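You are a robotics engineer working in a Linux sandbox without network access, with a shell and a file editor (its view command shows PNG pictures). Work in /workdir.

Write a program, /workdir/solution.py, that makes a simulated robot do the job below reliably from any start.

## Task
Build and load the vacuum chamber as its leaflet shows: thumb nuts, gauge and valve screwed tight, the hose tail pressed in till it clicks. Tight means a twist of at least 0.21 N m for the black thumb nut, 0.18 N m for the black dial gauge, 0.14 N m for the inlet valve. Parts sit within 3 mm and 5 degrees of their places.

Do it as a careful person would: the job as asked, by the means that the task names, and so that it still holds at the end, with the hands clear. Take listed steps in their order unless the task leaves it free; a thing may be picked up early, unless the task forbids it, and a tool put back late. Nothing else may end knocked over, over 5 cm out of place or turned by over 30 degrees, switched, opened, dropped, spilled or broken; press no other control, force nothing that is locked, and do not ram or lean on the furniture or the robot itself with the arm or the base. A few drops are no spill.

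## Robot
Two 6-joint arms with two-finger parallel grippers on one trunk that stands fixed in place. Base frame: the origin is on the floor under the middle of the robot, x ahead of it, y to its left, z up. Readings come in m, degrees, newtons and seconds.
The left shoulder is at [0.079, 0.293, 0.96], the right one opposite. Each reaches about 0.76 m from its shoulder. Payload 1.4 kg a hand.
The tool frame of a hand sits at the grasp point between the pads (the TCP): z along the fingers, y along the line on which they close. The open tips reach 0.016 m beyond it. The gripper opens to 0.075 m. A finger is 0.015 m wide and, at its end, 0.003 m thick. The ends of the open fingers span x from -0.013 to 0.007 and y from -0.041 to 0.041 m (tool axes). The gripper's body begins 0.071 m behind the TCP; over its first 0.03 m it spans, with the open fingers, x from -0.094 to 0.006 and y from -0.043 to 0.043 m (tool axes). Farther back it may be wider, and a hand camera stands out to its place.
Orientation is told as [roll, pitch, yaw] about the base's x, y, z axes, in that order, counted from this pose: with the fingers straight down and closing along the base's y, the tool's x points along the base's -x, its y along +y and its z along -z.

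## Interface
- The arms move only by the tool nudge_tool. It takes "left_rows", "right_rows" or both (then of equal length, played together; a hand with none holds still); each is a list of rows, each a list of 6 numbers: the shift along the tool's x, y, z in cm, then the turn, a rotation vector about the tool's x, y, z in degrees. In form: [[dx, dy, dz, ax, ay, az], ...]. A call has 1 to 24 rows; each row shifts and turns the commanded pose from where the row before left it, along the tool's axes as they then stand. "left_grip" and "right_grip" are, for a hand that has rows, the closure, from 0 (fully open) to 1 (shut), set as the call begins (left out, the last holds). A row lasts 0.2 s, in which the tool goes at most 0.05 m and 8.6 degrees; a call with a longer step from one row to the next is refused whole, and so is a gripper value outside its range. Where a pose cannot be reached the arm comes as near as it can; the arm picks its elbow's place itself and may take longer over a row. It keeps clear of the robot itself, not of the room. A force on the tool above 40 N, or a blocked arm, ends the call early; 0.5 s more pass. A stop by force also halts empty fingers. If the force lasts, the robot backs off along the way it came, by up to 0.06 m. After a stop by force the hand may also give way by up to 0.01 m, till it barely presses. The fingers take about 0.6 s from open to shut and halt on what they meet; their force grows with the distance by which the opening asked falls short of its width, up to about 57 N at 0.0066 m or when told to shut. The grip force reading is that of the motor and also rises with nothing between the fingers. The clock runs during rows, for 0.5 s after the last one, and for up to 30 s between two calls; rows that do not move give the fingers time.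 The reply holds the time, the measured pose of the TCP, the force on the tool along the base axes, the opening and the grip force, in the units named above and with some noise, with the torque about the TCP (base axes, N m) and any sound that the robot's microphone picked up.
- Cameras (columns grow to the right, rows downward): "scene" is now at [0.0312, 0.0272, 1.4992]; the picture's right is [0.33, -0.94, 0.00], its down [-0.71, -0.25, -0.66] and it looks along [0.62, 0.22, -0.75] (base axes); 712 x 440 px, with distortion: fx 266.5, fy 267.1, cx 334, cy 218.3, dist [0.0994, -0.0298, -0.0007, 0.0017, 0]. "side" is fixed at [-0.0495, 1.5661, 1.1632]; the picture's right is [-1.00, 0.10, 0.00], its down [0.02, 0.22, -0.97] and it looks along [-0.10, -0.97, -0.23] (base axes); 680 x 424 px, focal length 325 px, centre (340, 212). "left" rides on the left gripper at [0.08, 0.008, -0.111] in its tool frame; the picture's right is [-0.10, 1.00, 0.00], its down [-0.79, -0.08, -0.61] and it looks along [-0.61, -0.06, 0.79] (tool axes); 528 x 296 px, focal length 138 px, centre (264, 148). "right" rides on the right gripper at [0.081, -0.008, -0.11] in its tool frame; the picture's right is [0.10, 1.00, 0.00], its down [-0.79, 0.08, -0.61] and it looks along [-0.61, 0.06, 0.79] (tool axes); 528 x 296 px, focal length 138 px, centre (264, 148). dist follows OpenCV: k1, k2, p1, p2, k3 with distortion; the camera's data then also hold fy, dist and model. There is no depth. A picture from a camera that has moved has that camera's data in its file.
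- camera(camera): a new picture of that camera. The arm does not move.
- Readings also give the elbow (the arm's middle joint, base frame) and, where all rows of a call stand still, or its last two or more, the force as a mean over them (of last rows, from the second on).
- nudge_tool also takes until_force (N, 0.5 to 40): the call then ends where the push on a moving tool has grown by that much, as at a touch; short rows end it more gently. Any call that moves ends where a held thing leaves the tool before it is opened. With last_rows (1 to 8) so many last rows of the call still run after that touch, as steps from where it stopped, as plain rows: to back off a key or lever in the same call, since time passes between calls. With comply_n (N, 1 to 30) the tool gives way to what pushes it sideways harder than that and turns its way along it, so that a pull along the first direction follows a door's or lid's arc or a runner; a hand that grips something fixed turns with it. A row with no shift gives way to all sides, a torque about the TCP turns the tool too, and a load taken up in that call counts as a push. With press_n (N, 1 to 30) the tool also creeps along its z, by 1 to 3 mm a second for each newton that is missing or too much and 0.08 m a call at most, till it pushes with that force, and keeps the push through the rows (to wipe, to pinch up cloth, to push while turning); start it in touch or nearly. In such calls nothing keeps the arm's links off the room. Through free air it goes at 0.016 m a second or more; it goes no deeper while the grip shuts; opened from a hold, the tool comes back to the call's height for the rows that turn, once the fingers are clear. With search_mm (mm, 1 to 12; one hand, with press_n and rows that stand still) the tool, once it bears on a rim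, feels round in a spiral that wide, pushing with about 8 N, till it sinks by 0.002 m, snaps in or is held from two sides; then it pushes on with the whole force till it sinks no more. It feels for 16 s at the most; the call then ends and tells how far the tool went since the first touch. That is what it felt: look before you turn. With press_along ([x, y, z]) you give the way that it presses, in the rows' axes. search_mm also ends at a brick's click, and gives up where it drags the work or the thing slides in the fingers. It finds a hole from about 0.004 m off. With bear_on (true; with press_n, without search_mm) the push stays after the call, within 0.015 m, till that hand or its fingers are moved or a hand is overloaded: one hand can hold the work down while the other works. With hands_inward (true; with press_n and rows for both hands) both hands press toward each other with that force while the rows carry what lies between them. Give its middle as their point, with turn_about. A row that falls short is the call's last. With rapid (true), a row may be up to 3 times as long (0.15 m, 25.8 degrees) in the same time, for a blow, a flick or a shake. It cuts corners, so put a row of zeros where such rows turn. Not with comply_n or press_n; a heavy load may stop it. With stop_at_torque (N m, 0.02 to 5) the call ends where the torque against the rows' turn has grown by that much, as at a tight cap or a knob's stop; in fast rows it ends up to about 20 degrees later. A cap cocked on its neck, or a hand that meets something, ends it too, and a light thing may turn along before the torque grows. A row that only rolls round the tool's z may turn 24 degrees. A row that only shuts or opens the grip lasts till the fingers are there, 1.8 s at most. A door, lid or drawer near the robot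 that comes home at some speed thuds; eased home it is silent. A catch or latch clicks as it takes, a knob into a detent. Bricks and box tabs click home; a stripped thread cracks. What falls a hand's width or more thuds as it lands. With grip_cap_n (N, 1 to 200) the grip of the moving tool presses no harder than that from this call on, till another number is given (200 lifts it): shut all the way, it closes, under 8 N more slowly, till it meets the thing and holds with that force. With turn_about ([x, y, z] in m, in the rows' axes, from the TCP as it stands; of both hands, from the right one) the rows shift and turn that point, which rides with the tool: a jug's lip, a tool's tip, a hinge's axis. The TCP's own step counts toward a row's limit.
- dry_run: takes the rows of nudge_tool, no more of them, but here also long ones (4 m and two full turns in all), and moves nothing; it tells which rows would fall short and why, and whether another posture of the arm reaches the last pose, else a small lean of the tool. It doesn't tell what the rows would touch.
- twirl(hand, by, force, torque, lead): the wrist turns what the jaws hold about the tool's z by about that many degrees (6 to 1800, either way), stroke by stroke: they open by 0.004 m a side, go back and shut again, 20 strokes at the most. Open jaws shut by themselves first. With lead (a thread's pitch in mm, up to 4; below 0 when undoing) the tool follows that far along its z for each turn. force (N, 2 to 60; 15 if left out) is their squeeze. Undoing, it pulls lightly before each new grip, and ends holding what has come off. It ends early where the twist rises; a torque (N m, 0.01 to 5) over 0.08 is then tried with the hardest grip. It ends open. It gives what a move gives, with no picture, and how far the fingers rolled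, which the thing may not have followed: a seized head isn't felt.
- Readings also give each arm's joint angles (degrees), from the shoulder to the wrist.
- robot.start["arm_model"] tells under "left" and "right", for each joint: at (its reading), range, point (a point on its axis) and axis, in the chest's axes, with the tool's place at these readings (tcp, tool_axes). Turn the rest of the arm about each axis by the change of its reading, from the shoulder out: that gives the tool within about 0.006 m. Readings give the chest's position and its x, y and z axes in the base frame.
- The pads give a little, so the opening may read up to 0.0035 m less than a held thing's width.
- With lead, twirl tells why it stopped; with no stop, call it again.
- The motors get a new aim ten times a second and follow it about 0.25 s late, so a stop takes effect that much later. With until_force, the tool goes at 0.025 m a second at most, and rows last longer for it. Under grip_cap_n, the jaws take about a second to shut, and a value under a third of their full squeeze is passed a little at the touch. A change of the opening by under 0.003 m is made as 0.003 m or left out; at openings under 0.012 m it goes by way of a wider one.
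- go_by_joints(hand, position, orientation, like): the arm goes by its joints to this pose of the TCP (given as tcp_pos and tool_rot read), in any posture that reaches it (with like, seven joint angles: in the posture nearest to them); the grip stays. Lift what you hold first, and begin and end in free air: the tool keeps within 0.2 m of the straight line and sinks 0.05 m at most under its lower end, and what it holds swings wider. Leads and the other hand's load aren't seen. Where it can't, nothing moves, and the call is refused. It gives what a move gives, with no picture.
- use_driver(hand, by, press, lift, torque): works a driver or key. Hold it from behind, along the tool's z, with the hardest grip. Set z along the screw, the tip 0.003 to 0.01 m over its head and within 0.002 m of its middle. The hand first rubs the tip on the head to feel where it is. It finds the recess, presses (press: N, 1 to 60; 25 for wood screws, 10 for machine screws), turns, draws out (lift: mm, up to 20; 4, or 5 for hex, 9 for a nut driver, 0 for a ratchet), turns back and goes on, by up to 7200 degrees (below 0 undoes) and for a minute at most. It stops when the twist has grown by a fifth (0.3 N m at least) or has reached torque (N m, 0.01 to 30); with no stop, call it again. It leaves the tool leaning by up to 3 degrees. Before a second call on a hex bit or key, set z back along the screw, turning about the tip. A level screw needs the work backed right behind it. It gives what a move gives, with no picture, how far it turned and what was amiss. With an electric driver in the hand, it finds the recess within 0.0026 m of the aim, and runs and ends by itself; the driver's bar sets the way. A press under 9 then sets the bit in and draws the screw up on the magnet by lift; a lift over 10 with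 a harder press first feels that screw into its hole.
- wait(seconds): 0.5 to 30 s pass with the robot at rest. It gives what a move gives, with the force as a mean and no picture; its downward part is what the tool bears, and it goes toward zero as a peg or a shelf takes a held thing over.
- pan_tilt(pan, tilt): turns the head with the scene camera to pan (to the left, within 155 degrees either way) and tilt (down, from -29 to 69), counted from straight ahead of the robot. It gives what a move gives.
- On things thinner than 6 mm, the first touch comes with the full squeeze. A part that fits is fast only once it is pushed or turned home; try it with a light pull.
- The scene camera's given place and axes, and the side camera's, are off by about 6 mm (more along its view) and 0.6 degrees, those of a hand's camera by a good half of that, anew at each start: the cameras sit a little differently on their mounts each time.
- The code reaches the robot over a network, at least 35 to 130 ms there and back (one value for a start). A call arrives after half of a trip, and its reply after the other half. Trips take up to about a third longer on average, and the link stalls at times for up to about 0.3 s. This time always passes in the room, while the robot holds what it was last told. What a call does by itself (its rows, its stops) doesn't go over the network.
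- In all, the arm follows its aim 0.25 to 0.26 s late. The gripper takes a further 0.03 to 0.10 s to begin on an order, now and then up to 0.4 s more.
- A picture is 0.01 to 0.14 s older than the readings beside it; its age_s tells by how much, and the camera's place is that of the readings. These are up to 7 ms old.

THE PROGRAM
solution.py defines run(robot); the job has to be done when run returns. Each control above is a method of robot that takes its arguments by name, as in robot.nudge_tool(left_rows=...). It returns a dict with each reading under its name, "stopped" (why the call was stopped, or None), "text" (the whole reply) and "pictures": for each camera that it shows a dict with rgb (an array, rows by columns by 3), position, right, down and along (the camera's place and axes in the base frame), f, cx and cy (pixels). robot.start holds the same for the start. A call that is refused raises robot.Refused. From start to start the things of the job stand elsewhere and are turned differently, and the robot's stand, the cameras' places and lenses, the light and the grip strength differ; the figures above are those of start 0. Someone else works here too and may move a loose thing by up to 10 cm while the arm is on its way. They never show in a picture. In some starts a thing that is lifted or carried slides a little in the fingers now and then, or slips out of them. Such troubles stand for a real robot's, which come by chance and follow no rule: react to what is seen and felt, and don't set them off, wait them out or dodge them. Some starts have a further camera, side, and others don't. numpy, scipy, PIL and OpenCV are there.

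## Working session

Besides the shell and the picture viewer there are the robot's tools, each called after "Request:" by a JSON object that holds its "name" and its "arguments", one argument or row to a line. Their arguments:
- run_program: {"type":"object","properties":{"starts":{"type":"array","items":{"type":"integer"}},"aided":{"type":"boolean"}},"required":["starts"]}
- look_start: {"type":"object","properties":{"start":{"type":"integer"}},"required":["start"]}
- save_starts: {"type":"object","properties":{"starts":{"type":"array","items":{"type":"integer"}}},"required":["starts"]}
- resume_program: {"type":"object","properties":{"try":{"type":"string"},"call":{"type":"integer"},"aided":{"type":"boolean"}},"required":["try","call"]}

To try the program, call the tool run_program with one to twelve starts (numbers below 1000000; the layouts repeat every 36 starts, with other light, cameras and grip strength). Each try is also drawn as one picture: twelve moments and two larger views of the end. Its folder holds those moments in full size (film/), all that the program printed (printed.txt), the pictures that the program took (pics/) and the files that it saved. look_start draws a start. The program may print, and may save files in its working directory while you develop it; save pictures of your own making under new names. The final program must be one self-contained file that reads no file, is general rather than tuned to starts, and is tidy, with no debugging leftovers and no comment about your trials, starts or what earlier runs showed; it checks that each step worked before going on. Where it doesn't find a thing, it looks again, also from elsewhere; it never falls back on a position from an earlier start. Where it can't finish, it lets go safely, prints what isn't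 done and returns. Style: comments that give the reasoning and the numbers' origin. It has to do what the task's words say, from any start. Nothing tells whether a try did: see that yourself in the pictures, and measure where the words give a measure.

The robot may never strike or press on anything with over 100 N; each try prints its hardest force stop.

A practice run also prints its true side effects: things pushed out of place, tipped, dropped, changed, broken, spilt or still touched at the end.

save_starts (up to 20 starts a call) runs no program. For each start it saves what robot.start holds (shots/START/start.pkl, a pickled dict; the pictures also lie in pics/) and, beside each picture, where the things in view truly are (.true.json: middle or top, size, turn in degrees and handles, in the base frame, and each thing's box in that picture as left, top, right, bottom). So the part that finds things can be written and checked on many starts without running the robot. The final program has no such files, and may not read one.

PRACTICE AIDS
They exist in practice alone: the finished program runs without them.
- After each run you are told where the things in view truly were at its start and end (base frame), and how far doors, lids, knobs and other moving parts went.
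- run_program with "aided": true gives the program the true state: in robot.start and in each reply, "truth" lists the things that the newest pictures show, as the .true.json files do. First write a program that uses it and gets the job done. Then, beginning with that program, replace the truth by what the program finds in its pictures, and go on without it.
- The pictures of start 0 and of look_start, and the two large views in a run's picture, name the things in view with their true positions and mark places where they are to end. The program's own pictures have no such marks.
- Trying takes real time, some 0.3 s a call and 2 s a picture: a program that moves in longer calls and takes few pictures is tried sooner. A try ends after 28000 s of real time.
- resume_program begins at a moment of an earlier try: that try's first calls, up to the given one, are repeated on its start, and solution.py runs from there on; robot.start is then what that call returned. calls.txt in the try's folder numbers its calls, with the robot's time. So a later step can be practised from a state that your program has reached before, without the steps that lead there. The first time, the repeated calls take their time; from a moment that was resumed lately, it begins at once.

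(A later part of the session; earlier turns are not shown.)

```bash
cd /workdir && cat src/l_arranging.py src/n_job.py
```

```text
# ---------------------------------------------------------------------------
# Arranging the table. The arms can circle a screw only within about 0.52 m of their
# shoulders, so the base is drawn near first, and parts in its way are set aside.
# ---------------------------------------------------------------------------

BASE_RADIUS = 88 * MM
DRAG_ROOM = 5 * MM  # between the open fingers and the base's spigot
BOTHER = {"nut": 1.0, "cradle": 1.0, "sinker": 1.0, "tube": 3.0}  # of setting a part aside; the rest stay put


def segment_distance(points, start, ends):
    """The least level distance of any of the points from each way from `start` to one of `ends`."""
    ways, points = (ends - start)[:, None, :2], (points - start)[:, :2]
    share = np.clip(np.sum(points * ways, -1) / (np.sum(ways * ways, -1) + 1e-12), 0, 1)
    return norm(points - share[..., None] * ways).min(1)


class Arranging(Handling):
    def free_spots(self, thing, arms, reserved):
        """Places on the table for a part, roomy and handy for these arms, best first."""
        size = norm(thing.size) / 2 + 15 * MM if toppled(thing.T) else norm(thing.corners[:, :2]).max()
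        nearest = max(self.front + size + 0.01, 0.29)  # any nearer, the hand meets the trunk
        spots = grid(np.arange(nearest, 0.68, 0.01), np.arange(-0.3, self.left_end - size, 0.01), TABLE)
        room = np.min([t.shadow_distance(spots) - 0.2 * t.bounds[1][2]
                       for t in self.standing([thing]) + reserved], 0) - size
        cost = (0.02 / np.clip(room, 1e-6, 0.05)) ** 2 + norm(spots - thing.T[:3, 3]) / 0.25
        cost += np.max([(np.abs(reach_to(arm, spots) - 0.38) / 0.17) ** 3 for arm in arms], 0)
        return (spot for _, spot in cheapest(spots, np.where(room > 6 * MM, cost, np.inf), 0.04))

    def put_down(self, arm, T):
        way = upright_ways(arm, T @ inverse(arm.in_hand), LIFT)
        self.make_room(arm, way)
        self.go(arm, way[-1], 0.02)
        arm.move(arm.hover(arm.in_hand, T, 8 * MM))
        arm.swing_to(arm.in_hand[:3, 3], T[2, 3] + 3 * MM)
        arm.dip(arm.in_hand[:3, 3], T[2, 3] - 4 * MM)
        self.let_go(arm, shifted(T, (arm.part - T)[:3, 3] * [1, 1, 0]), LIFT + 10 * MM, SIDE_ROOM)

    def lay_by(self, arm):
        """Put the held part down wherever this grip allows."""
        thing, fall = arm.held, 0 if arm.grasp.rough else max(MM - arm.grasp.tip, 0)  # the fingertips may reach under it
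        for spot, rest in itertools.product(itertools.islice(self.free_spots(thing, [arm], []), 8), thing.rests()):
            end = thing.laid_out(rest, spot + fall * EZ, every=True), LIFT, SIDE_ROOM, self.standing()
            plan = best_plan([arm], thing, [end], [arm.grasp])
            if plan.arm:
                self.put_down(arm, plan.poses[0])
                thing.T = lifted(thing.T, -fall)
                return
        raise Failed(f"no free place for the {thing.kind}")

    def set_aside(self, thing, reserved=(), onward=()):
        """Move a loose part to a free place, from where it is easy to take on to the `onward` end.

        A toppled part is righted on the way; failing that, it is laid so that it can be righted next.
        """
        here, moves, rests = self.on_table(thing), [], thing.rests()
        arm = best_plan(self.arms, thing, [here]).arm
        if not arm:
            raise Failed(f"neither hand can take the {thing.kind}")
        arms = [arm] + [best_plan(self.arms, thing, [end]).arm or arm for end in onward]
        own = int(np.argmax([max(rest[2] @ T[2, :3] for T in thing.alike(thing.T)) for rest in rests]))
        rests = rests[own if thing.kind in STEMMED else 0:own + 1]
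        for spot in itertools.islice(self.free_spots(thing, arms, list(reserved)), 8):
            for rank, rest in enumerate(rests):
                better = [T for other in rests[:rank] for T in thing.laid_out(other, spot, every=True)]
                ends = [(better, LIFT, SIDE_ROOM, self.standing([thing]))] if better else onward
                for T in thing.laid_out(rest, spot):
                    there = self.on_table(thing, T)
                    plan = best_plan([arm], thing, [here, there])
                    if plan.arm:
                        moves.append((plan.cost + best_plan(self.arms, thing, [there, *ends]).cost + 10 * rank, plan))
            cost, plan = min(moves, key=lambda move: move[0], default=(np.inf, None))
            if cost < np.inf:
                note("ASIDE", thing.kind, arm.side, plan.cost, cost, plan.grip.lean / DEG, fmt(thing.T), fmt(plan.poses[1]))  #dev
                self.take(plan, thing)
                self.put_down(arm, plan.poses[1])
                return self.locate(thing) if plan.grip.rough else None  # it may have settled otherwise
        raise Failed(f"no free place for the {thing.kind}")

    def in_the_way(self, thing, sites):
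        """Whether the base would come too near a thing on its way to each site."""
        start = self.one("base").T[:3, 3]
        gap = segment_distance(apply(thing.T, thing.corners), start, np.vstack([start, sites])) - BASE_RADIUS
        return gap[1:] < min(12 * MM, gap[0] - 1 * MM)

    def sites(self):
        """Places for the base with their costs, the cheapest first."""
        base = self.one("base")
        start = base.T[:3, 3]
        sites = np.vstack([start, grid(np.arange(self.front + 0.095, 0.6, 0.01), np.arange(-0.02, 0.22, 0.01), TABLE)])
        rods = sites[:, None] - start + apply(base.T, np.insert(RODS, 2, 0, axis=1) * MM)
        left, right = (reach_to(arm, rods) for arm in self.arms)
        # One arm has to circle each rod; the right one has to reach the middle with the tray's parts.
        cost = (np.maximum(np.minimum(left, right).max(1) - 0.47, 0) / 0.035) ** 2
        cost += (np.maximum(right.mean(1) - 0.53, 0) / 0.045) ** 2
        drag = 1 + norm(sites - start) / 0.15
        for thing in self.standing([base]):
            drag[self.in_the_way(thing, sites)] += BOTHER.get(thing.kind, np.inf)
        return cheapest(sites, cost + np.r_[0, drag[1:]], 0.025)

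    def base_way(self, site):
        base = self.one("base")
        return [Thing("base", shifted(base.T, share * (site - base.T[:3, 3]))) for share in np.linspace(0, 1, 6)]

    def movable(self):
        """The parts that may be set aside; the nuts last, since they find room anywhere."""
        return sorted((t for t in self.things if t.kind in BOTHER), key=lambda t: (t.kind == "nut", t.T[0, 3]))

    def homeless(self, site):
        """How many parts in the base's way would find no free place."""
        trial, count = copy.copy(self), 0
        trial.things = [copy.copy(thing) for thing in self.things]
        for thing in trial.movable():
            if trial.in_the_way(thing, site):
                spot = next(trial.free_spots(thing, [self.nearer_arm(thing)], self.base_way(site)), None)
                thing.T, count = (thing.T, count + 1) if spot is None else (flat(*spot), count)
        return count

    def clear_way(self, site):
        """Set aside what lies in the base's way, and what would be hard to take once the chamber stands at the site."""
        base, reserved = self.one("base"), self.base_way(site)
        chamber = Thing("chamber", flat(*site), [Round(86, (0, ROD_TOP))])
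        for thing in self.movable():
            now, then = (best_plan(self.arms, thing, [(*self.on_table(thing)[:3], around_it)]).cost
                         for around_it in (self.standing(), self.standing([base]) + [reserved[-1], chamber]))
            if self.in_the_way(thing, site) or (then > now + 3 and list(self.free_spots(thing, self.arms, reserved))):
                self.persist(thing, lambda: self.set_aside(thing, reserved))

    def drag_plan(self, site):
        base = self.one("base")
        way, grips, stages = site - base.T[:3, 3], grips_for("base"), self.base_way(site)
        things = [t for t in self.standing([base]) if not self.in_the_way(t, site)]
        for grip in grips:  # a pull that misses the middle twists the grip
            miss = norm(np.cross(unit(way), base.T[:3, :3] @ grip.T[:3, 3] * [1, 1, 0]))
            grip.cost = (grip.cost + miss / 0.025) * len(stages) / 2
        return best_plan(self.arms, base, [([t.T], APPROACH["base"], DRAG_ROOM, things + [t]) for t in stages], grips)

    def drag_base(self, site):
        """Slide the base by the wall of its spigot; it is too heavy to lift, and moves at about 15 N."""
        base, plan = self.one("base"), self.drag_plan(site)
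        if not plan.arm:
            raise Failed("no way to draw the base near")
        note("DRAG", plan.arm.side, plan.cost, plan.grip.lean / DEG, (site - base.T[:3, 3]) * 1000, base.T[:3, :3] @ plan.grip.T[:3, 3] * 1000)  #dev
        self.reach_for(plan, base, DRAG_ROOM)
        self.close_on(plan.arm, base, plan.grip)
        try:
            self.pull(plan.arm, base, site - base.T[:3, 3])
        finally:
            plan.arm.rest(3)
            plan.arm.grip(plan.grip.width + 2 * DRAG_ROOM)
            plan.arm.rise(APPROACH["base"])
        self.find_again(base, plan.arm, 15 * MM)

    def pull(self, arm, thing, way):
        """Go `way` in short stretches; the force is raised while the hand lags, and eased while it leads."""
        start, in_hand = arm.tool, inverse(arm.tool) @ thing.T
        middle, count = apply(in_hand, 20 * MM * EZ), int(norm(way) / 0.015) + 1
        last, push = np.zeros(6), np.r_[13 * unit(way), 0, 0, 0]
        for k in range(count):
            here, there = (shifted(start, way * share / count) for share in (k, k + 1))
            arm.follow(arm.timed(arm.line(there, here), 0.004), push=[last, push], at=middle)
            self.set_pose(thing, arm.tool @ in_hand)
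            lag, twist = apply(there, middle) - apply(arm.tool, middle), turn_vector(there @ inverse(arm.tool))[2]
            note("    pull", push, lag * 1000, twist / DEG, arm.opening * 1000)  #dev
            last, push = push, push + np.r_[250 * lag[:2], 0, 0, 0, 5 * twist]
            if norm(push[:2]) > 28 or arm.opening < 1 * MM:
                raise Failed(f"the {thing.kind} does not follow the hand")

    def measure_base(self):
        """Fit the base anew from both hands: all that follows is measured against it."""
        base, views = self.one("base"), []
        for arm in self.arms:
            out = unit((base.T[:3, 3] - arm.chain.root) * [1, 1, 0])
            axes = hand_axes(np.arctan2(out[1], out[0]), 35 * DEG)
            q = arm.chain.solve(pose(axes, base.T[:3, 3] - 0.07 * out + 0.21 * EZ))
            if arm.room(q) > 2 * DEG:
                self.make_room(arm, q[None])
                self.go(arm, q)
                views.append(self.look(arm))
        fit = self.fit(views, base, (6, 6, 1, 0.3, 0.3, 3), reaches=(5, 4, 3, 2, 1.5, 1.5))
        note("BASE", fmt(base.T), fmt(fit.T), fit.match)  #dev
        if fit.match < 0.35:
            raise Missing(base)
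        self.set_pose(base, fit.T)


# ---------------------------------------------------------------------------
# The job, in the leaflet's order.
# ---------------------------------------------------------------------------

ORDER = (["black gasket", "cradle"] + ["blank"] * 3 + ["sinker", "tube", "red gasket", "lid"] + ["washer"] * 3
         + ["nut"] * 3 + ["ring"] * 2 + ["valve", "gauge", "tail"])
TROUBLES = Failed, ValueError, IndexError  # the last two: a reckoning that has no answer, as for an empty picture
TAIL_CATCH = 2.5 * MM  # over its seat, the hose tail stands on its catch


class Job(Screwing):
    def seat_for(self, kind):
        """The next seat for a part of this kind, on what has been built so far."""
        base, done = self.one("base"), sum(thing.fitted for thing in self.all(kind))
        if kind == "blank":  # the far pocket first: the hand then has no blank to reach over
            cradle = self.one("cradle")
            taken = [blank.T[:3, 3] for blank in self.all(kind) if blank.fitted]
            pockets = {x: apply(cradle.T, x * MM * EX) for x in POCKETS}
            x = max((x for x, at in pockets.items() if all(norm(at - other) > 12 * MM for other in taken)),
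                    key=lambda x: reach_to(self.arms[1], pockets[x]))
            away = sum((unit((pockets[x] - at) * [1, 1, 0]) for at in taken if norm(pockets[x] - at) < 36 * MM), 0 * EX)
            return Seat(cradle, (x, 0, 4), entry=16, rise=105, play=0.55, lever=10, aside=5.5 * away)
        if kind in ("washer", "nut"):
            rod = Thing("rod", base.T @ pose(at=np.r_[RODS[2 - done], ROD_TOP] * MM))
            down, drop = (23, 4.5) if kind == "washer" else (21, 9.5)
            return Seat(rod, (0, 0, -down), entry=down, rise=45, play=0.45, drop=drop)
        if kind in ("ring", *PORTS):
            port = Thing("port", self.one("lid").T @ pose(at=np.r_[PORTS.get(kind) or [*PORTS.values()][done], 16] * MM))
            if kind == "ring":
                return Seat(port, (0, 0, -1.3), entry=3.3, rise=30, play=1, drop=3.3)
            return Seat(port, (0, 0, 2.7 if kind == "valve" else 2.1), entry=11, rise=35, play=0.5, drop=5)
        if kind == "red gasket":
            return Seat(self.one("tube"), (0, 0, 104), entry=6, rise=50, play=1)
        if kind == "tail":
            return Seat(self.one("valve"), (0, 0, VALVE_TOP), entry=12, rise=35, play=0.5, drop=4.5)
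        return {"black gasket": Seat(base, (0, 0, FLOOR), entry=13.6, rise=160, play=2, drop=15.5),
                "cradle": Seat(base, (0, 0, FLOOR), entry=8, rise=40, play=1, lever=35),
                "sinker": Seat(base, (0, 0, 90.8), entry=6, rise=30, play=1, lever=30),
                "tube": Seat(base, (0, 0, 16.8), entry=9.5, rise=155, play=2.2),
                "lid": Seat(base, (0, 0, 131), entry=29, rise=45, play=0.5, lever=74)}[kind]

    # ----- mishaps

    def persist(self, thing, action, attempts=9):
        """Do something with a part; after a mishap, put things right and try again."""
        mishap = None
        for attempt in range(attempts):
            try:
                if mishap:
                    self.recover(thing, mishap, attempt)
                return action()
            except TROUBLES as failure:
                note("FAILED", failure if isinstance(failure, Failed) else "BUG " + traceback.format_exc())  #dev
                checkpoint(self, "failed " + thing.kind)  #dev
                mishap = failure
        raise mishap

    def withdraw(self, arm):
        """Open a hand that has lost its part, and lift the hand clear of the work."""
        arm.realign()
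        arm.rest()
        if arm.held and not arm.holds:
            thing, arm.held = arm.held, None
            fell_back = norm((arm.part - thing.taken_from[0])[:2, 3]) < 12 * MM
            thing.T, thing.on_tray = thing.taken_from if fell_back else (arm.part, False)
        if not arm.held and arm.closure == 1:
            arm.grip(arm.opening + 10 * MM)
        middles, radii = arm_balls(arm, arm.q, arm.opening)
        over = norm((middles - self.one("base").T[:3, 3])[:, :2]) < BASE_RADIUS
        lack = np.max(TABLE + np.where(over, ROD_TOP + 20, 50) * MM - middles[:, 2] + radii)
        if lack > 0 or Space(arm, self.standing()).clearance(arm.q, arm.opening) < 10 * MM:
            arm.rise(max(lack, LIFT))

    def recover(self, thing, mishap, attempt):
        for arm in self.arms:
            self.withdraw(arm)
        arm = self.holder(thing)
        if isinstance(mishap, Missing):
            self.locate(mishap.thing)
        elif not arm and (attempt % 2 == 0 or not thing.fitted):
            self.locate(thing)
        elif arm and thing.kind not in STEMMED and attempt % (4 if thing.size[2] < 4 * MM else 2) == 0:
            self.lay_by(arm)  # for a new grip; a thin part is hard to take up again

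    def holder(self, thing):
        return next((arm for arm in self.arms if arm.held is thing), None)

    # ----- the steps

    def loading_cost(self, site):
        """How tight it would be between the rods, for the cradle and the blanks, with the base at a site."""
        trial, cost = copy.copy(self), 0
        trial.things = [Thing("base", pose(self.one("base").T[:3, :3], site))]
        for kind in ORDER[1:5]:
            seat = trial.seat_for(kind)
            part, arm = Thing(kind, seat.place), self.nearer_arm(self.one(kind))
            cost += min(best_plan([arm], part, [trial.in_seat(part, seat)]).cost, 8)
            trial.things.append(part)
            part.fitted = True
        return cost / 2

    def bring_base_near(self):
        base = self.one("base")
        sites = [(cost + self.loading_cost(site) + 20 * self.homeless(site), site)
                 for cost, site in itertools.islice(self.sites(), 12)]
        sites = sorted(sites, key=lambda site: site[0])[:5]
        site = min(sites, key=lambda site: site[0] + np.clip(self.drag_plan(site[1]).cost, 15, 75) / 12)[1]
        note("SITE", site)  #dev
        for _ in range(3):
            self.clear_way(site)
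            if norm(site - base.T[:3, 3]) > 15 * MM:
                self.drag_base(site)
        self.measure_base()

    def fetch(self, thing, seat):
        """Take a part with a grip that also suits its seat; where there is none, set it aside first."""
        for _ in range(5):
            plan = best_plan(self.arms, thing, [self.on_table(thing), self.in_seat(thing, seat)])
            if plan.arm and not (thing.kind == "cradle" and plan.grip.width < 5 * MM):  # its thin wall is a poor hold
                note("PLAN", thing.kind, plan.arm.side, plan.cost, plan.grip.lean / DEG, plan.grip.width * 1000)  #dev
                self.take(plan, thing)
                checkpoint(self, "took " + thing.kind)  #dev
                return plan.arm
            self.set_aside(thing, onward=[self.in_seat(thing, seat)])
        raise Failed(f"no way to bring the {thing.kind} to its place")

    def install(self, thing):
        seat = self.seat_for(thing.kind)
        arm = self.holder(thing) or self.fetch(thing, seat)
        self.carry(arm, seat)
        self.set_in(arm, seat)
        thing.slack = THREADS[thing.kind].way if thing.kind in THREADS else TAIL_CATCH * (thing.kind == "tail")
        self.link.heard()
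        self.let_go(arm, seat.facing(lifted(seat.place, thing.slack), arm), max(seat.rise - seat.drop, 0.03), SEAT_ROOM)
        # A washer hardly shows against the lid; that it slid down its rod has to do.
        seen = thing.kind == "washer" or (not self.link.heard("thud") and self.sits(thing, seat.eyes))
        thing.fitted = True
        if not seen:
            self.locate(thing)
        checkpoint(self, "done " + thing.kind)  #dev
        if not thing.fitted:
            raise Failed(f"the {thing.kind} has not stayed in its place")

    def build_in(self, thing, tighten=True):
        """Bring a part to its place unless it is there, and make it fast; returns how far a screw was turned."""
        if not thing.fitted:
            self.install(thing)
        if thing.kind == "tail":
            self.press_home(thing)
        return self.screw(thing, tighten) if thing.kind in THREADS else 0

    def tighten_nuts(self):
        """Put the last nut on and go round, till each has held its twist since any was turned."""
        nuts, firm = sorted(self.all("nut"), key=lambda nut: nut.fitted), 0
        for nut in itertools.islice(itertools.cycle(nuts), 9):
            firm = 1 if self.persist(nut, lambda: self.build_in(nut)) > 45 * DEG else firm + 1
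            if firm == len(nuts):
                return

    def add(self, kind):
        thing, *more = [thing for thing in self.all(kind) if not thing.fitted]
        if kind == "nut" and not more:
            self.tighten_nuts()
        else:  # the first nuts are only run down, so that the lid closes evenly
            self.persist(thing, lambda: self.build_in(thing, tighten=kind != "nut"))

    def steps(self):
        """What is to do, as (its name, the call that does it)."""
        return [("finding the parts", self.survey), ("base", lambda: self.persist(self.one("base"), self.bring_base_near))
                ] + [(kind, lambda kind=kind: self.add(kind)) for kind in ORDER]

    def finish(self):
        """Put down what a hand still holds, and take both hands clear."""
        for arm in self.arms:
            try:
                if self.all("base"):
                    self.withdraw(arm)
                if arm.held:
                    self.lay_by(arm)
                self.park(arm)
            except TROUBLES as failure:
                print(f"The {arm.side} hand is not clear: {failure}.")


def run(robot):
    job = Job(robot)
    steps = job.steps()
    try:
        while steps:
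            steps[0][1]()
            steps.pop(0)
        print("The chamber is built and loaded.")
    except TROUBLES as failure:
        print(f"Stopped: {failure}. Not done: {', '.join(name for name, _ in steps)}.")
    job.finish()
```

```bash
cd /workdir && cat src/m_screwing.py; sed -n 95,175p src/f_parts.py
```

```text
# ---------------------------------------------------------------------------
# Screwing and pressing. With the fingers upright the arms hardly reach the lid, so the
# hand stays leaned and circles the screw's axis, stroke by stroke.
# ---------------------------------------------------------------------------

TURNS = np.arange(-270, 271, 5) * DEG  # of the hand about a screw, counted from facing away from the shoulder
QUICK, SLOW = 16 * DEG, 7.5 * DEG  # per row
# N m. Turning freely, the joints' friction reads 0 to 0.11; so a reading this much over "tight" proves it.
SURE_TWIST, AIMED_TWIST = 0.16, 0.20


class Thread:
    """How a kind of part is screwed: the twist that makes it tight (N m) and how that grows on its seat (N m a
    degree), pitch and way from where the thread takes it to just over its seat (mm), its pinch, the opening to
    swing back with (mm), and the turn after which its faces repeat (degrees; 0 for round)."""

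    def __init__(self, tight, growth, pitch, way, pinch, opening, faces=0):
        self.tight, self.growth, self.pinch, self.faces = tight, growth / DEG, pinch, faces * DEG
        self.pitch, self.way, self.opening = pitch * MM / (2 * np.pi), way * MM, opening * MM


THREADS = {"nut": Thread(0.21, 0.007, 1.25, 7.1, (30, 4, 15), 52),
           "valve": Thread(0.14, 0.014, 1.3, 3.5, (19, 32, 43.7), 42),
           "gauge": Thread(0.18, 0.022, 1.3, 3.5, (22, 36, 52), 74, 90)}
RUNNING_SQUEEZE = 16  # N
BEAR_DOWN = pushing(-EZ, -EZ)


class Crank:
    """One arm's grip on an upright screw, and the range of turns that it can hold it at."""

    def __init__(self, arm, at, grip, space, opening):
        self.arm, self.grip, self.at, self.lead, self.squeeze = arm, grip, at.copy(), np.zeros(3), 0
        out = at[:2] - arm.chain.root[:2]
        angles = np.arctan2(out[1], out[0]) + TURNS - yaw_of(grip.T @ pose(FINGERS_DOWN))
        q = np.stack([self.joints(angles), self.joints(angles, LIFT * EZ)])
        able = arm.room(q).min(0) > 5 * DEG
        able[able] = space.clearance(q[0, able], opening) > 2 * MM
        runs = [list(run) for good, run in itertools.groupby(range(len(angles)), lambda k: able[k]) if good]
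        run = max(runs, key=lambda run: len(run) - 0.01 * abs(TURNS[run].mean()), default=[0])
        self.low, self.high = angles[run[0]], angles[run[-1]]
        self.span = self.high - self.low

    def joints(self, angles, shift=0.0):
        poses = np.tile(np.eye(4), (len(angles), 1, 1))
        poses[:, :3, :3], poses[:, :3, 3] = about(2, np.asarray(angles)), self.at + shift
        return self.arm.chain.solve(poses @ self.grip.T)

    @property
    def angle(self):
        middle = (self.low + self.high) / 2
        return middle + wrapped(yaw_of(self.arm.tool @ inverse(self.grip.T)) - middle)

    @property
    def point(self):
        return inverse(self.grip.T)[:3, 3]

    @property
    def off_axis(self):
        return apply(self.arm.tool, self.point) - self.at

    def swing(self, to, shift, step, **options):
        """Circle the axis to an angle, `step` a row, and end `shift` from it."""
        count = int(max(abs(to - self.angle) / step, norm(shift - self.off_axis) / (4 * MM))) + 2
        speed = np.minimum(np.minimum(np.arange(count) + 1, count - np.arange(count)), 2.0)
        share = np.cumsum(speed) / speed.sum()
        path = self.joints(self.angle + share * (to - self.angle), self.off_axis + np.outer(share, shift - self.off_axis))
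        if np.isnan(path).any():
            raise Failed(f"out of the {self.arm.side} arm's reach")
        self.arm.follow(path, at=self.point, rapid=True, **options)

    def swing_back(self, to, opening):
        """With open fingers. Each swing ends off the axis by much the same, so the next one is led by that."""
        self.arm.set_opening(opening)
        self.swing(to, self.lead, QUICK, wait=True)
        self.lead, self.squeeze = np.clip(self.lead - 0.6 * self.off_axis, -5 * MM, 5 * MM), 0
        self.centre(to)

    def centre(self, angle):
        lead = np.zeros(3)
        for _ in range(5):
            note("     off", self.off_axis * 1000, (self.angle - angle) / DEG)  #dev
            if norm(self.off_axis[:2]) > 4.5 * MM:
                self.swing(angle, lead, SLOW)
                lead = lead - 0.6 * self.off_axis
            elif abs(self.off_axis[2]) > 4 * MM:
                self.arm.swing_to(self.point, self.at[2])
            else:
                return
        raise Failed(f"the {self.arm.side} hand does not get round the screw")


class Screwing(Arranging):
    def best_crank(self, thing):
        thread, things = THREADS[thing.kind], self.standing([thing])
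        cranks = [Crank(arm, thing.T[:3, 3], Grip((0, 0), 90 * DEG, lean, *thread.pinch), Space(arm, things), thread.opening)
                  for arm in self.arms for lean in LEANS[1:]]
        crank = max(cranks, key=lambda crank: min(crank.span, 200 * DEG) - abs(crank.grip.lean - 20 * DEG))
        if crank.span < max(thread.faces + 10 * DEG, 25 * DEG):
            raise Failed(f"neither hand can turn the {thing.kind}")
        return crank

    def start_angle(self, crank, thing):
        """The farthest back that the fingers can take a screw."""
        faces = THREADS[thing.kind].faces
        return crank.high - ((crank.high - yaw_of(thing.T)) % faces if faces else 0)

    def take_up(self, thing):
        """Bring the open fingers of the better hand round a screw."""
        crank, thread = self.best_crank(thing), THREADS[thing.kind]
        arm, angles = crank.arm, np.linspace(crank.low, crank.high, 7)
        note("CRANK", thing.kind, arm.side, crank.span / DEG, crank.grip.lean / DEG)  #dev
        self.make_room(arm, np.vstack([crank.joints(angles), crank.joints(angles, LIFT * EZ)]))
        arm.set_opening(thread.opening)
        self.go(arm, crank.joints([self.start_angle(crank, thing)], LIFT * EZ)[0])
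        view = self.look(arm)
        correction = self.anchored(view, self.one("base"))
        yaws = np.arange(-24, 25, 8) * DEG if thread.faces else [0]
        fit = max((self.fit([view], thing, (0.5, 0.5, 2, 0.5, 0.5, 5), thing.T @ flat(yaw=yaw)) for yaw in yaws),
                  key=lambda fit: fit.match - 0.3 * abs(yaw_of(fit.T @ inverse(thing.T))))
        note("  screw", (fit.T[:3, 3] - thing.T[:3, 3]) * 1000, turn_vector(fit.T @ inverse(thing.T)) / DEG, fit.match, fit.seen)  #dev
        if fit.match > 0.25 * thing.plainness:  # else the grip will tell whether it is there
            thing.T = flat(*thing.T[:3, 3], yaw_of(fit.T))
        crank.at = apply(inverse(correction), thing.T[:3, 3])
        crank.swing(self.start_angle(crank, thing), np.zeros(3), SLOW)
        crank.centre(self.start_angle(crank, thing))
        return crank

    def turn_by(self, crank, thing, angle, squeeze, step):
        """Turn a screw in by up to this angle, with a new grip if need be; returns the twist read at the end."""
        thread, arm = THREADS[thing.kind], crank.arm
        if crank.angle - crank.low < min(angle, 20 * DEG):
            crank.swing_back(self.start_angle(crank, thing), thread.opening)
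        start, closing = crank.angle, squeeze != crank.squeeze
        angle, crank.squeeze = min(angle, start - crank.low), squeeze
        sink = np.clip(thing.slack, 0, thread.pitch * angle)
        if closing and not arm.at_ease:
            arm.rest()
        arm.set_opening(0)
        try:
            crank.swing(start - angle, crank.off_axis * [1, 1, 0] - sink * EZ, step, push=BEAR_DOWN, wait=closing,
                        hold=2 if step == SLOW else 0, grip_cap_n=squeeze)
        finally:
            thing.T = lifted(thing.T, -sink) @ flat(yaw=crank.angle - start)
            thing.slack -= thread.pitch * (start - crank.angle)
            crank.at[2] -= sink
        note("   turned", thing.kind, (thread.way - thing.slack) / thread.pitch / DEG, "lag", (angle - start + crank.angle) / DEG, "Mz", arm.reading("moment")[2], "F", arm.reading("contact_force"), "off", crank.off_axis * 1000, arm.opening * 1000)  #dev
        if arm.opening < crank.grip.width - 5 * MM or norm(crank.off_axis[:2]) > 12 * MM:
            raise Failed(f"the fingers have slipped off the {thing.kind}")
        if thread.faces:  # its faces lie against the pads
            thing.T = nearest_turn(flat(*thing.T[:3, 3], crank.angle), thing.T, round(2 * np.pi / thread.faces))
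        return arm.reading("moment")[2]

    def screw(self, thing, tighten=True):
        """Run a screw down with a grip that would slip before the thread strips, then tighten it in short steps.

        Returns how far it was turned.
        """
        thread, crank, slack = THREADS[thing.kind], self.take_up(thing), thing.slack
        while thing.slack > thread.pitch * 20 * DEG:
            self.turn_by(crank, thing, thing.slack / thread.pitch, RUNNING_SQUEEZE, QUICK)
        while tighten:
            if thing.slack < -thread.way - 3 * MM:  # it may not have followed the light grip at all
                raise Failed(f"the {thing.kind} turns without getting tight")
            angle = np.clip((thread.tight + AIMED_TWIST - thing.twist) / thread.growth, 8 * DEG, 50 * DEG)
            thing.twist = self.turn_by(crank, thing, angle, FULL_SQUEEZE, SLOW)
            tighten = thing.twist < thread.tight + SURE_TWIST
        crank.arm.rest()
        crank.arm.grip(thread.opening)
        crank.arm.rise(LIFT)
        return (slack - thing.slack) / thread.pitch

    def press_home(self, tail):
        """Press the hose tail, which stands in the valve, harder and harder till it clicks."""
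        poses, *rest = self.on_table(tail)
        plan = best_plan(self.arms, tail, [(self.random.permutation(poses)[:12], *rest)])  # each try differs
        if not plan.arm:
            raise Failed("neither hand can press the hose tail")
        arm, point = plan.arm, self.reach_for(plan, tail, side_room=6 * MM)[:3, 3]
        self.close_on(arm, tail, plan.grip)
        read, clicked = arm.read(), self.link.heard()
        for force in range(14, 51, 6):
            arm.bear(read, point, -force * EZ)
            clicked = self.link.heard("click", "snap")
            note("   press", force, (arm.chain.tool(arm.read()) - arm.chain.tool(read))[:3, 3] * 1000, arm.reading("contact_force"), arm.opening * 1000)  #dev
            if clicked or norm(arm.reading("contact_force")) > 32:  # the robot stops at 40 N
                break
        arm.bear(read, point, 0 * EZ)
        fast = clicked or self.stands_pull(arm, tail)
        arm.rest()
        arm.grip(20 * MM)
        arm.rise(LIFT + 10 * MM)
        if not fast:
            raise Failed("the hose tail does not click in")

    def stands_pull(self, arm, tail):
        """Pull with so light a grip that the fingers slide up a tail that is fast; a loose one comes along."""
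        other = self.other(arm)
        eyes = [arm] + [other] * self.watch(other, apply(tail.T, tail.corners), arm.tool @ arm.mount)
        arm.rest()
        arm.grip(16 * MM)
        arm.grip(0, grip_cap_n=2)
        arm.rise(8 * MM)
        views = [self.look(hand) for hand in eyes]
        for view in views:
            self.anchored(view, self.one("base"))
        home = self.one("valve").T @ pose(at=VALVE_TOP * MM * EZ)
        fit = max((self.fit(views, tail, (1, 1, 1, 2, 2, 1), lifted(home, by * MM), (2, 1.5, 1.5)) for by in range(0, 15, 2)),
                  key=lambda fit: fit.match)
        note("   pulled", (fit.T - home)[:3, 3] * 1000, fit.match)  #dev
        return fit.T[2, 3] - home[2, 3] < 2 * MM
    "port": ([Round(13, (-9.5, -1.3), edges=""), mark(7, -1.25, tone=DARK)], 0),  # its top
    "tray": ([box((-141.6, 147.8), (-26, 94), (0, TRAY_TOP), edges="tb")], 1),
}
BODIES = {  # where what a finger meets differs from what a camera sees
    "cradle": cradle_walls(),
    "tube": SHAPES["tube"][0],
    "lid": [solid for solid in SHAPES["lid"][0] if not solid.clear] + [Round(20, (-12, 0))],
    "battens": [Round(70, (0, 8))],  # under the black gasket; a fingertip may rest on them
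    "clutter": [box((190, 600), (-60, 130), (0, 45)), box((170, 600), (130, 400), (0, 100))],  # right of the tray
    "tray": SHAPES["tray"][0] + [Round(5.5, (TRAY_TOP, 26), at=at) for at in PEGS],
}
PLAINNESS = {"tube": 0.5, "lid": 0.65, "valve": 0.65, "gauge": 0.65}  # how well its edges show, where not fully
# Other ways to lie after a fall, the easiest to right first: (tilt about y, turn about its own axis), in degrees.
RESTS = {"blank": [(90, 0)], "tube": [(90, 0)], "nut": [(90, 0), (180, 0)],
         "cradle": [(90, 0), (90, 90), (180, 0)], "sinker": [(90, 0), (90, 90), (124, 90), (180, 0)],
         "valve": [(60, 90), (90, -15), (90, -90), (90, -165), (116, 90), (180, 0)],
         "gauge": [(68, 0), (68, 180), (90, 90), (90, -90)], "tail": [(90, 0), (97, 0)]}
REVERSIBLE = ("blank", "washer", "ring", "black gasket", "tube")
STEMMED = ("valve", "gauge", "tail")  # these hardly stand on the table


class Thing:
    """A part or an obstacle, at the pose T."""

    def __init__(self, kind, T, body=None):
        self.kind, self.T = kind, T
        self.solids, self.symmetry = SHAPES.get(kind, ([], 1))
        self.body = body or BODIES.get(kind) or [s for s in self.solids if not s.clear]
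        self.corners = np.vstack([apply(s.frame, np.column_stack([ring, np.full(len(ring), z)]))
                                  for s in self.body for ring in [s.footprint()]
                                  for z in np.linspace(s.low, s.high, int((s.high - s.low) / 0.03) + 2)])
        self.bounds, self.plainness = (self.corners.min(0), self.corners.max(0)), PLAINNESS.get(kind, 1)
        self.middle, self.size = np.mean(self.bounds, 0), np.ptp(self.bounds, axis=0)
        self.fitted = self.on_tray = False  # built into the chamber; still in its place on the tray
        self.taken_from = T, False  # its pose, and whether on the tray, when it was last taken
        self.slack = self.twist = 0.0  # of a screw: its way down to its seat; the last twist read on it

    def distance(self, points, far):
        """Distance of points from the thing; any over `far` may be given as too small, but not under it."""
        p = apply(inverse(self.T), points)
        distance = norm(np.maximum(np.maximum(self.bounds[0] - p, p - self.bounds[1]), 0))
        near = distance < far
        if near.any():
            distance[near] = np.min([s.distance(p[near]) for s in self.body], 0)
        return distance

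    def shadow_distance(self, points):
        """Distance of points from the thing as seen from above; negative inside its outline."""
        hull = ConvexHull(apply(self.T, self.corners)[:, :2]).equations
        return (points[..., :2] @ hull[:, :2].T + hull[:, 2]).max(-1)

    def alike(self, T, any_turn=False):
        """The poses that look the same as T, or all its turns about its own axis."""
        step = 2 * np.pi / self.symmetry if self.symmetry and not any_turn else 10 * DEG
        return [T @ flat(yaw=yaw) for yaw in np.arange(0, 2 * np.pi - 1e-6, step)]

    def rests(self):
        """The rotations in which it can lie, upright first."""
        return [turn(tilt * DEG * EY) @ turn(spin * DEG * EZ) for tilt, spin in [(0, 0)] + RESTS.get(self.kind, [])]

    def laid_out(self, rest, place, step=30 * DEG, every=False):
        """Its poses on a level place, in a rest turned `every` way, or each way that looks different."""
        repeats = 1 if every or abs(rest[2, 2]) < 0.99 else self.symmetry or 360
        T = pose(rest, -np.r_[(rest @ self.middle)[:2], (self.corners @ rest[2]).min()])
        return [flat(*place, yaw) @ T for yaw in np.arange(0, 2 * np.pi / repeats - 1e-6, step)]

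    def right_way_up(self, T):
        flip = pose(turn(np.pi * EX), 2 * self.middle[2] * EZ)
        return T @ flip if self.kind in REVERSIBLE and T[2, 2] < -0.1 else T


def tray_parts(tray):
    parts = [Thing(kind, tray.T @ pose(at=np.array(at) * MM)) for kind, at in TRAY_PLACES]
    for part in parts:
        part.on_tray = True
    return parts


def joined(main, parts):
    """The solids of a thing and of the parts on it, in its own axes."""
    return [solid.moved(inverse(main.T) @ thing.T) for thing in (main, *parts) for solid in thing.solids]
```

```bash
cd /workdir && grep -n "wrist_load\|\.friction\|\.doubt\|TRAIL\|\.bearing\|\.neutral" src/*.py dev/*.py | grep -v "^src/d_arm" | cut -c1-200; ls -la /tmp/fr.pkl; sed -n 75,221p src/c_vision.py
```

```text
src/a_geometry.py:179:    def wrist_load(self, q):
dev/drift.py:29:                X.append((Ji@G)[ok]); y.append((d-TRAIL*way)[ok])
dev/jl.py:12:    if l['n']>=a: print(l['n'],len(A),'first',(A[0]-last)/DEG if len(A)==2 else '','moved',(q-last)/DEG,'end aim-q',(A[-1]-q-arm.bearing(q))/DEG)
dev/jl.py:14:print('bearing',arm.bearing(q)/DEG,'Jz',arm.chain.jacobian(q)[2])
dev/mock.py:18:                s.cmd[h]=s.cmd[h]@nudged(np.r_[r[:3]/100,r[3:]*DEG]); aim=ch.solve(s.cmd[h]); s.q[h]=np.clip(s.q[h],aim-TRAIL,aim+TRAIL)
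dev/t1.py:39:    note(l.friction.T/DEG)
dev/t7.py:11:    arm=k.arm; note(s,'ang',k.angle/DEG,(apply(arm.tool,k.point)-k.at)*1000,(arm.aim-arm.neutral(arm.read()))/DEG,arm.opening*1000,arm.reading('moment'),arm.reading('finger_force'))
-rw-r--r-- 1 agent agent 8679633 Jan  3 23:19 /tmp/fr.pkl
        for solid in solids:
            if not solid.clear and shown.any():
                shown[shown] = ~solid.hides(there[shown], eye_there)
    return shown


class Outline:
    """The edges of solids at the pose T that a view can see, as short samples."""

    def __init__(self, view, solids, T, others=(), masked=True):
        self.view, self.to_camera = view, inverse(view.T) @ T
        eye = inverse(self.to_camera)[:3, 3]
        curves = [(s, c) for s in solids for c in s.curves(eye)]
        per_curve = lambda values: np.repeat(np.array(values, float), [len(c) for _, c in curves], 0)
        data = np.vstack([c for _, c in curves])
        points, along, inward, faces = data[:, :3], data[:, 3:6], data[:, 6:9], data[:, 9]
        pixels = self.pixels(points)
        shown = (faces > 0) | (per_curve([s.clear for s, _ in curves]) > 0)
        shown[shown] = unhidden(points[shown], eye, [(solids, np.eye(4))])
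        self.whole = max(shown.sum(), 1)
        shown &= view.usable(pixels) if masked else pixels[:, 0] > 0
        shown[shown] = unhidden(apply(T, points[shown]), view.T[:3, 3], [*others, *view.hands])
        # A crease close beside an outline would only be drawn to that stronger edge.
        crease = faces == 2
        if (shown & crease).any() and (shown & ~crease).any():
            gap = cKDTree(pixels[shown & ~crease]).query(pixels[shown & crease])[0]
            shown[shown & crease] = gap > 2.5
        step = self.pixels(points + 1e-4 * along) - pixels
        normals = unit(step[:, ::-1] * [1, -1])
        normals[np.sum(normals * (self.pixels(points + 1e-4 * inward) - pixels), 1) < 0] *= -1
        tones = per_curve([(0, 0, 0) if s.tone is None else s.tone for s, _ in curves])
        tones[crease] = 0
        # Samples closer than a pixel and a half share their evidence.
        weights = per_curve([s.weight for s, _ in curves]) * np.where(crease, 0.5, 1)
        weights *= np.clip(norm(step) * 1e4 * 1.5 * MM, 0.1, 1.5) / 1.5
        self.all_points, self.shown = points, shown
        self.points, self.at, self.normals = points[shown], pixels[shown], normals[shown]
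        self.tones, self.weights = tones[shown], weights[shown]
        self.curve = per_curve(range(len(curves)))[shown]

    def pixels(self, points):
        return self.view.pixels(apply(self.to_camera, points))

    def strength(self, gradient):
        """Edge strength from colour gradients (sample, position, channel)."""
        signed = np.einsum("npc,nc->np", gradient, self.tones)
        return np.where(self.tones.any(1)[:, None], signed, norm(gradient))

    def measure(self, reach):
        """Offset in pixels to the picture's edge along each normal, and its clarity."""
        offsets = np.arange(-reach - 0.5, reach + 0.75, 0.25)
        at = self.at[:, None] + offsets[:, None] * self.normals[:, None]
        own = (sample(self.view.du, at) * self.normals[:, None, :1]
               + sample(self.view.dv, at) * self.normals[:, None, 1:])
        # Pooling along the curve lifts faint edges over the grain and the wood's streaks.
        pooled, count = own.copy(), np.ones(len(own))
        for k in (1, 2):
            near = (self.curve[k:] == self.curve[:-k]) & (norm(self.at[k:] - self.at[:-k]) < 8)
            pooled[k:] += own[:-k] * near[:, None, None]
            pooled[:-k] += own[k:] * near[:, None, None]
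            count[k:] += near
            count[:-k] += near
        strength = np.maximum(self.strength(pooled / count[:, None, None]), 0)
        inner = strength[:, 1:-1]
        peaks = (inner >= strength[:, :-2]) & (inner > strength[:, 2:])
        merit = peaks * np.sqrt(inner) * np.exp(-(offsets[1:-1] / reach) ** 2)
        best, rows = merit.argmax(1) + 1, np.arange(len(merit))
        before, peak, after = (strength[rows, best + k] for k in (-1, 0, 1))
        offset = offsets[best] + 0.125 * (before - after) / np.minimum(before - 2 * peak + after, -1e-6)
        clarity = np.clip((peak - 1.5) / 6, 0, 1) * (merit.max(1) > 0)  # the grain gives about 1.5
        return np.where(clarity > 0, offset, 0), clarity

    def jacobian(self):
        """Pixels along the normals per shift and turn of the part, in its own axes."""
        p = apply(self.to_camera, self.points)
        slope = np.column_stack([self.normals, -np.sum(self.normals * p[:, :2], 1) / p[:, 2]])
        slope = (slope * self.view.f / p[:, 2:]) @ self.to_camera[:3, :3]
        return np.column_stack([slope, np.cross(self.points, slope)])

    def evidence(self, at):
        """How well edges run through the samples if they lay at these pixels (sample, trial, 2)."""
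        rows, columns = self.view.free.shape
        u, v = np.moveaxis(np.round(at).astype(int), -1, 0)
        u, v = np.clip(u, 0, columns - 1), np.clip(v, 0, rows - 1)
        du, dv, n = self.view.du[v, u], self.view.dv[v, u], self.normals[:, None]
        across = self.strength(du * n[..., :1] + dv * n[..., 1:])
        merit = np.clip(across - 0.5 * np.abs(self.strength(du * n[..., 1:] - dv * n[..., :1])), 0, 8)
        return self.weights @ merit / self.weights.sum()

    def best_shift(self, radius):
        """The shift in whole pixels that puts the outline on the most edges."""
        steps = np.arange(-radius, radius + 1)
        shifts = np.stack(np.meshgrid(steps, steps), -1).reshape(-1, 2)
        merit = self.evidence(self.at[:, None] + shifts) * (1 - 0.1 * (norm(shifts) / radius) ** 2)
        return shifts[merit.argmax()], merit.max()

    def best_slide(self, T, radius):
        """The same for a level shift of the part, which stands at T, by up to `radius`."""
        pixel = norm(apply(self.to_camera, self.points.mean(0))) / self.view.f
        steps = np.linspace(-radius, radius, 2 * int(min(radius / pixel, 25)) + 3)
        shifts = np.stack(np.meshgrid(steps, steps, 0), -1).reshape(-1, 3)
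        merit = self.evidence(self.pixels(self.points[:, None] + shifts @ T[:3, :3]))
        merit *= 1 - 0.1 * (norm(shifts) / radius) ** 2
        return shifts[merit.argmax()], merit.max()


def level_spread(T, spread):
    """The covariance, in the axes of T, of shifts (mm) and turns (degrees) along the base's axes."""
    to_part = np.kron(np.eye(2), T[:3, :3].T) * spread * np.repeat([MM, DEG], 3)
    return to_part @ to_part.T


class Fit:
    """A part's pose from its edges in some views, held toward a prior.

    `spread` is the prior's standard deviation of shift (mm) and turn (degrees) in the
    part's axes, or its covariance. `match` is the share of the visible edges that were
    found where the pose puts them, and `seen` the share of the part in the best view.
    `odds` weighs the edges found against the way from the prior, to choose between fits.
    """

    def __init__(self, views, solids, T, spread, others=(), reaches=(4, 3, 2, 1.5, 1.5), start=None,
                 masked=True):
        spread = np.array(spread, float)
        covariance = spread if spread.ndim == 2 else np.diag((spread * np.repeat([MM, DEG], 3)) ** 2)
        prior = np.linalg.inv(covariance)
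        self.T, self.information = T if start is None else start, prior
        for reach in reaches:
            outlines = [Outline(view, solids, self.T, others, masked) for view in views]
            outlines = [o for o in outlines if len(o.at) > 5]
            if not outlines:
                self.match = self.seen = self.odds = 0.0
                return
            offset, clarity = np.hstack([o.measure(reach) for o in outlines])
            J, weights = np.vstack([o.jacobian() for o in outlines]), np.hstack([o.weights for o in outlines])
            back = inverse(self.T) @ T
            home, step = np.r_[back[:3, 3], turn_vector(back)], np.zeros(6)
            for _ in range(6):
                miss = offset - J @ step
                # Neighbouring samples share their errors, so each counts as 0.7 px, not 0.3.
                w = weights * clarity / (1 + (miss / (0.4 * reach)) ** 2) ** 2 / 0.7 ** 2
                self.information = J.T @ (J * w[:, None]) + prior
                step = np.linalg.solve(self.information, J.T @ (w * offset) + prior @ home)
            self.T = self.T @ nudged(step)
            self.match = weights @ (clarity * (np.abs(miss) < 0.7)) / weights.sum()
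            self.odds = weights @ (clarity * np.exp(-(miss / 0.6) ** 2)) - 0.5 * (step - home) @ prior @ (step - home)
            self.seen = max(len(o.at) / o.whole for o in outlines)
```

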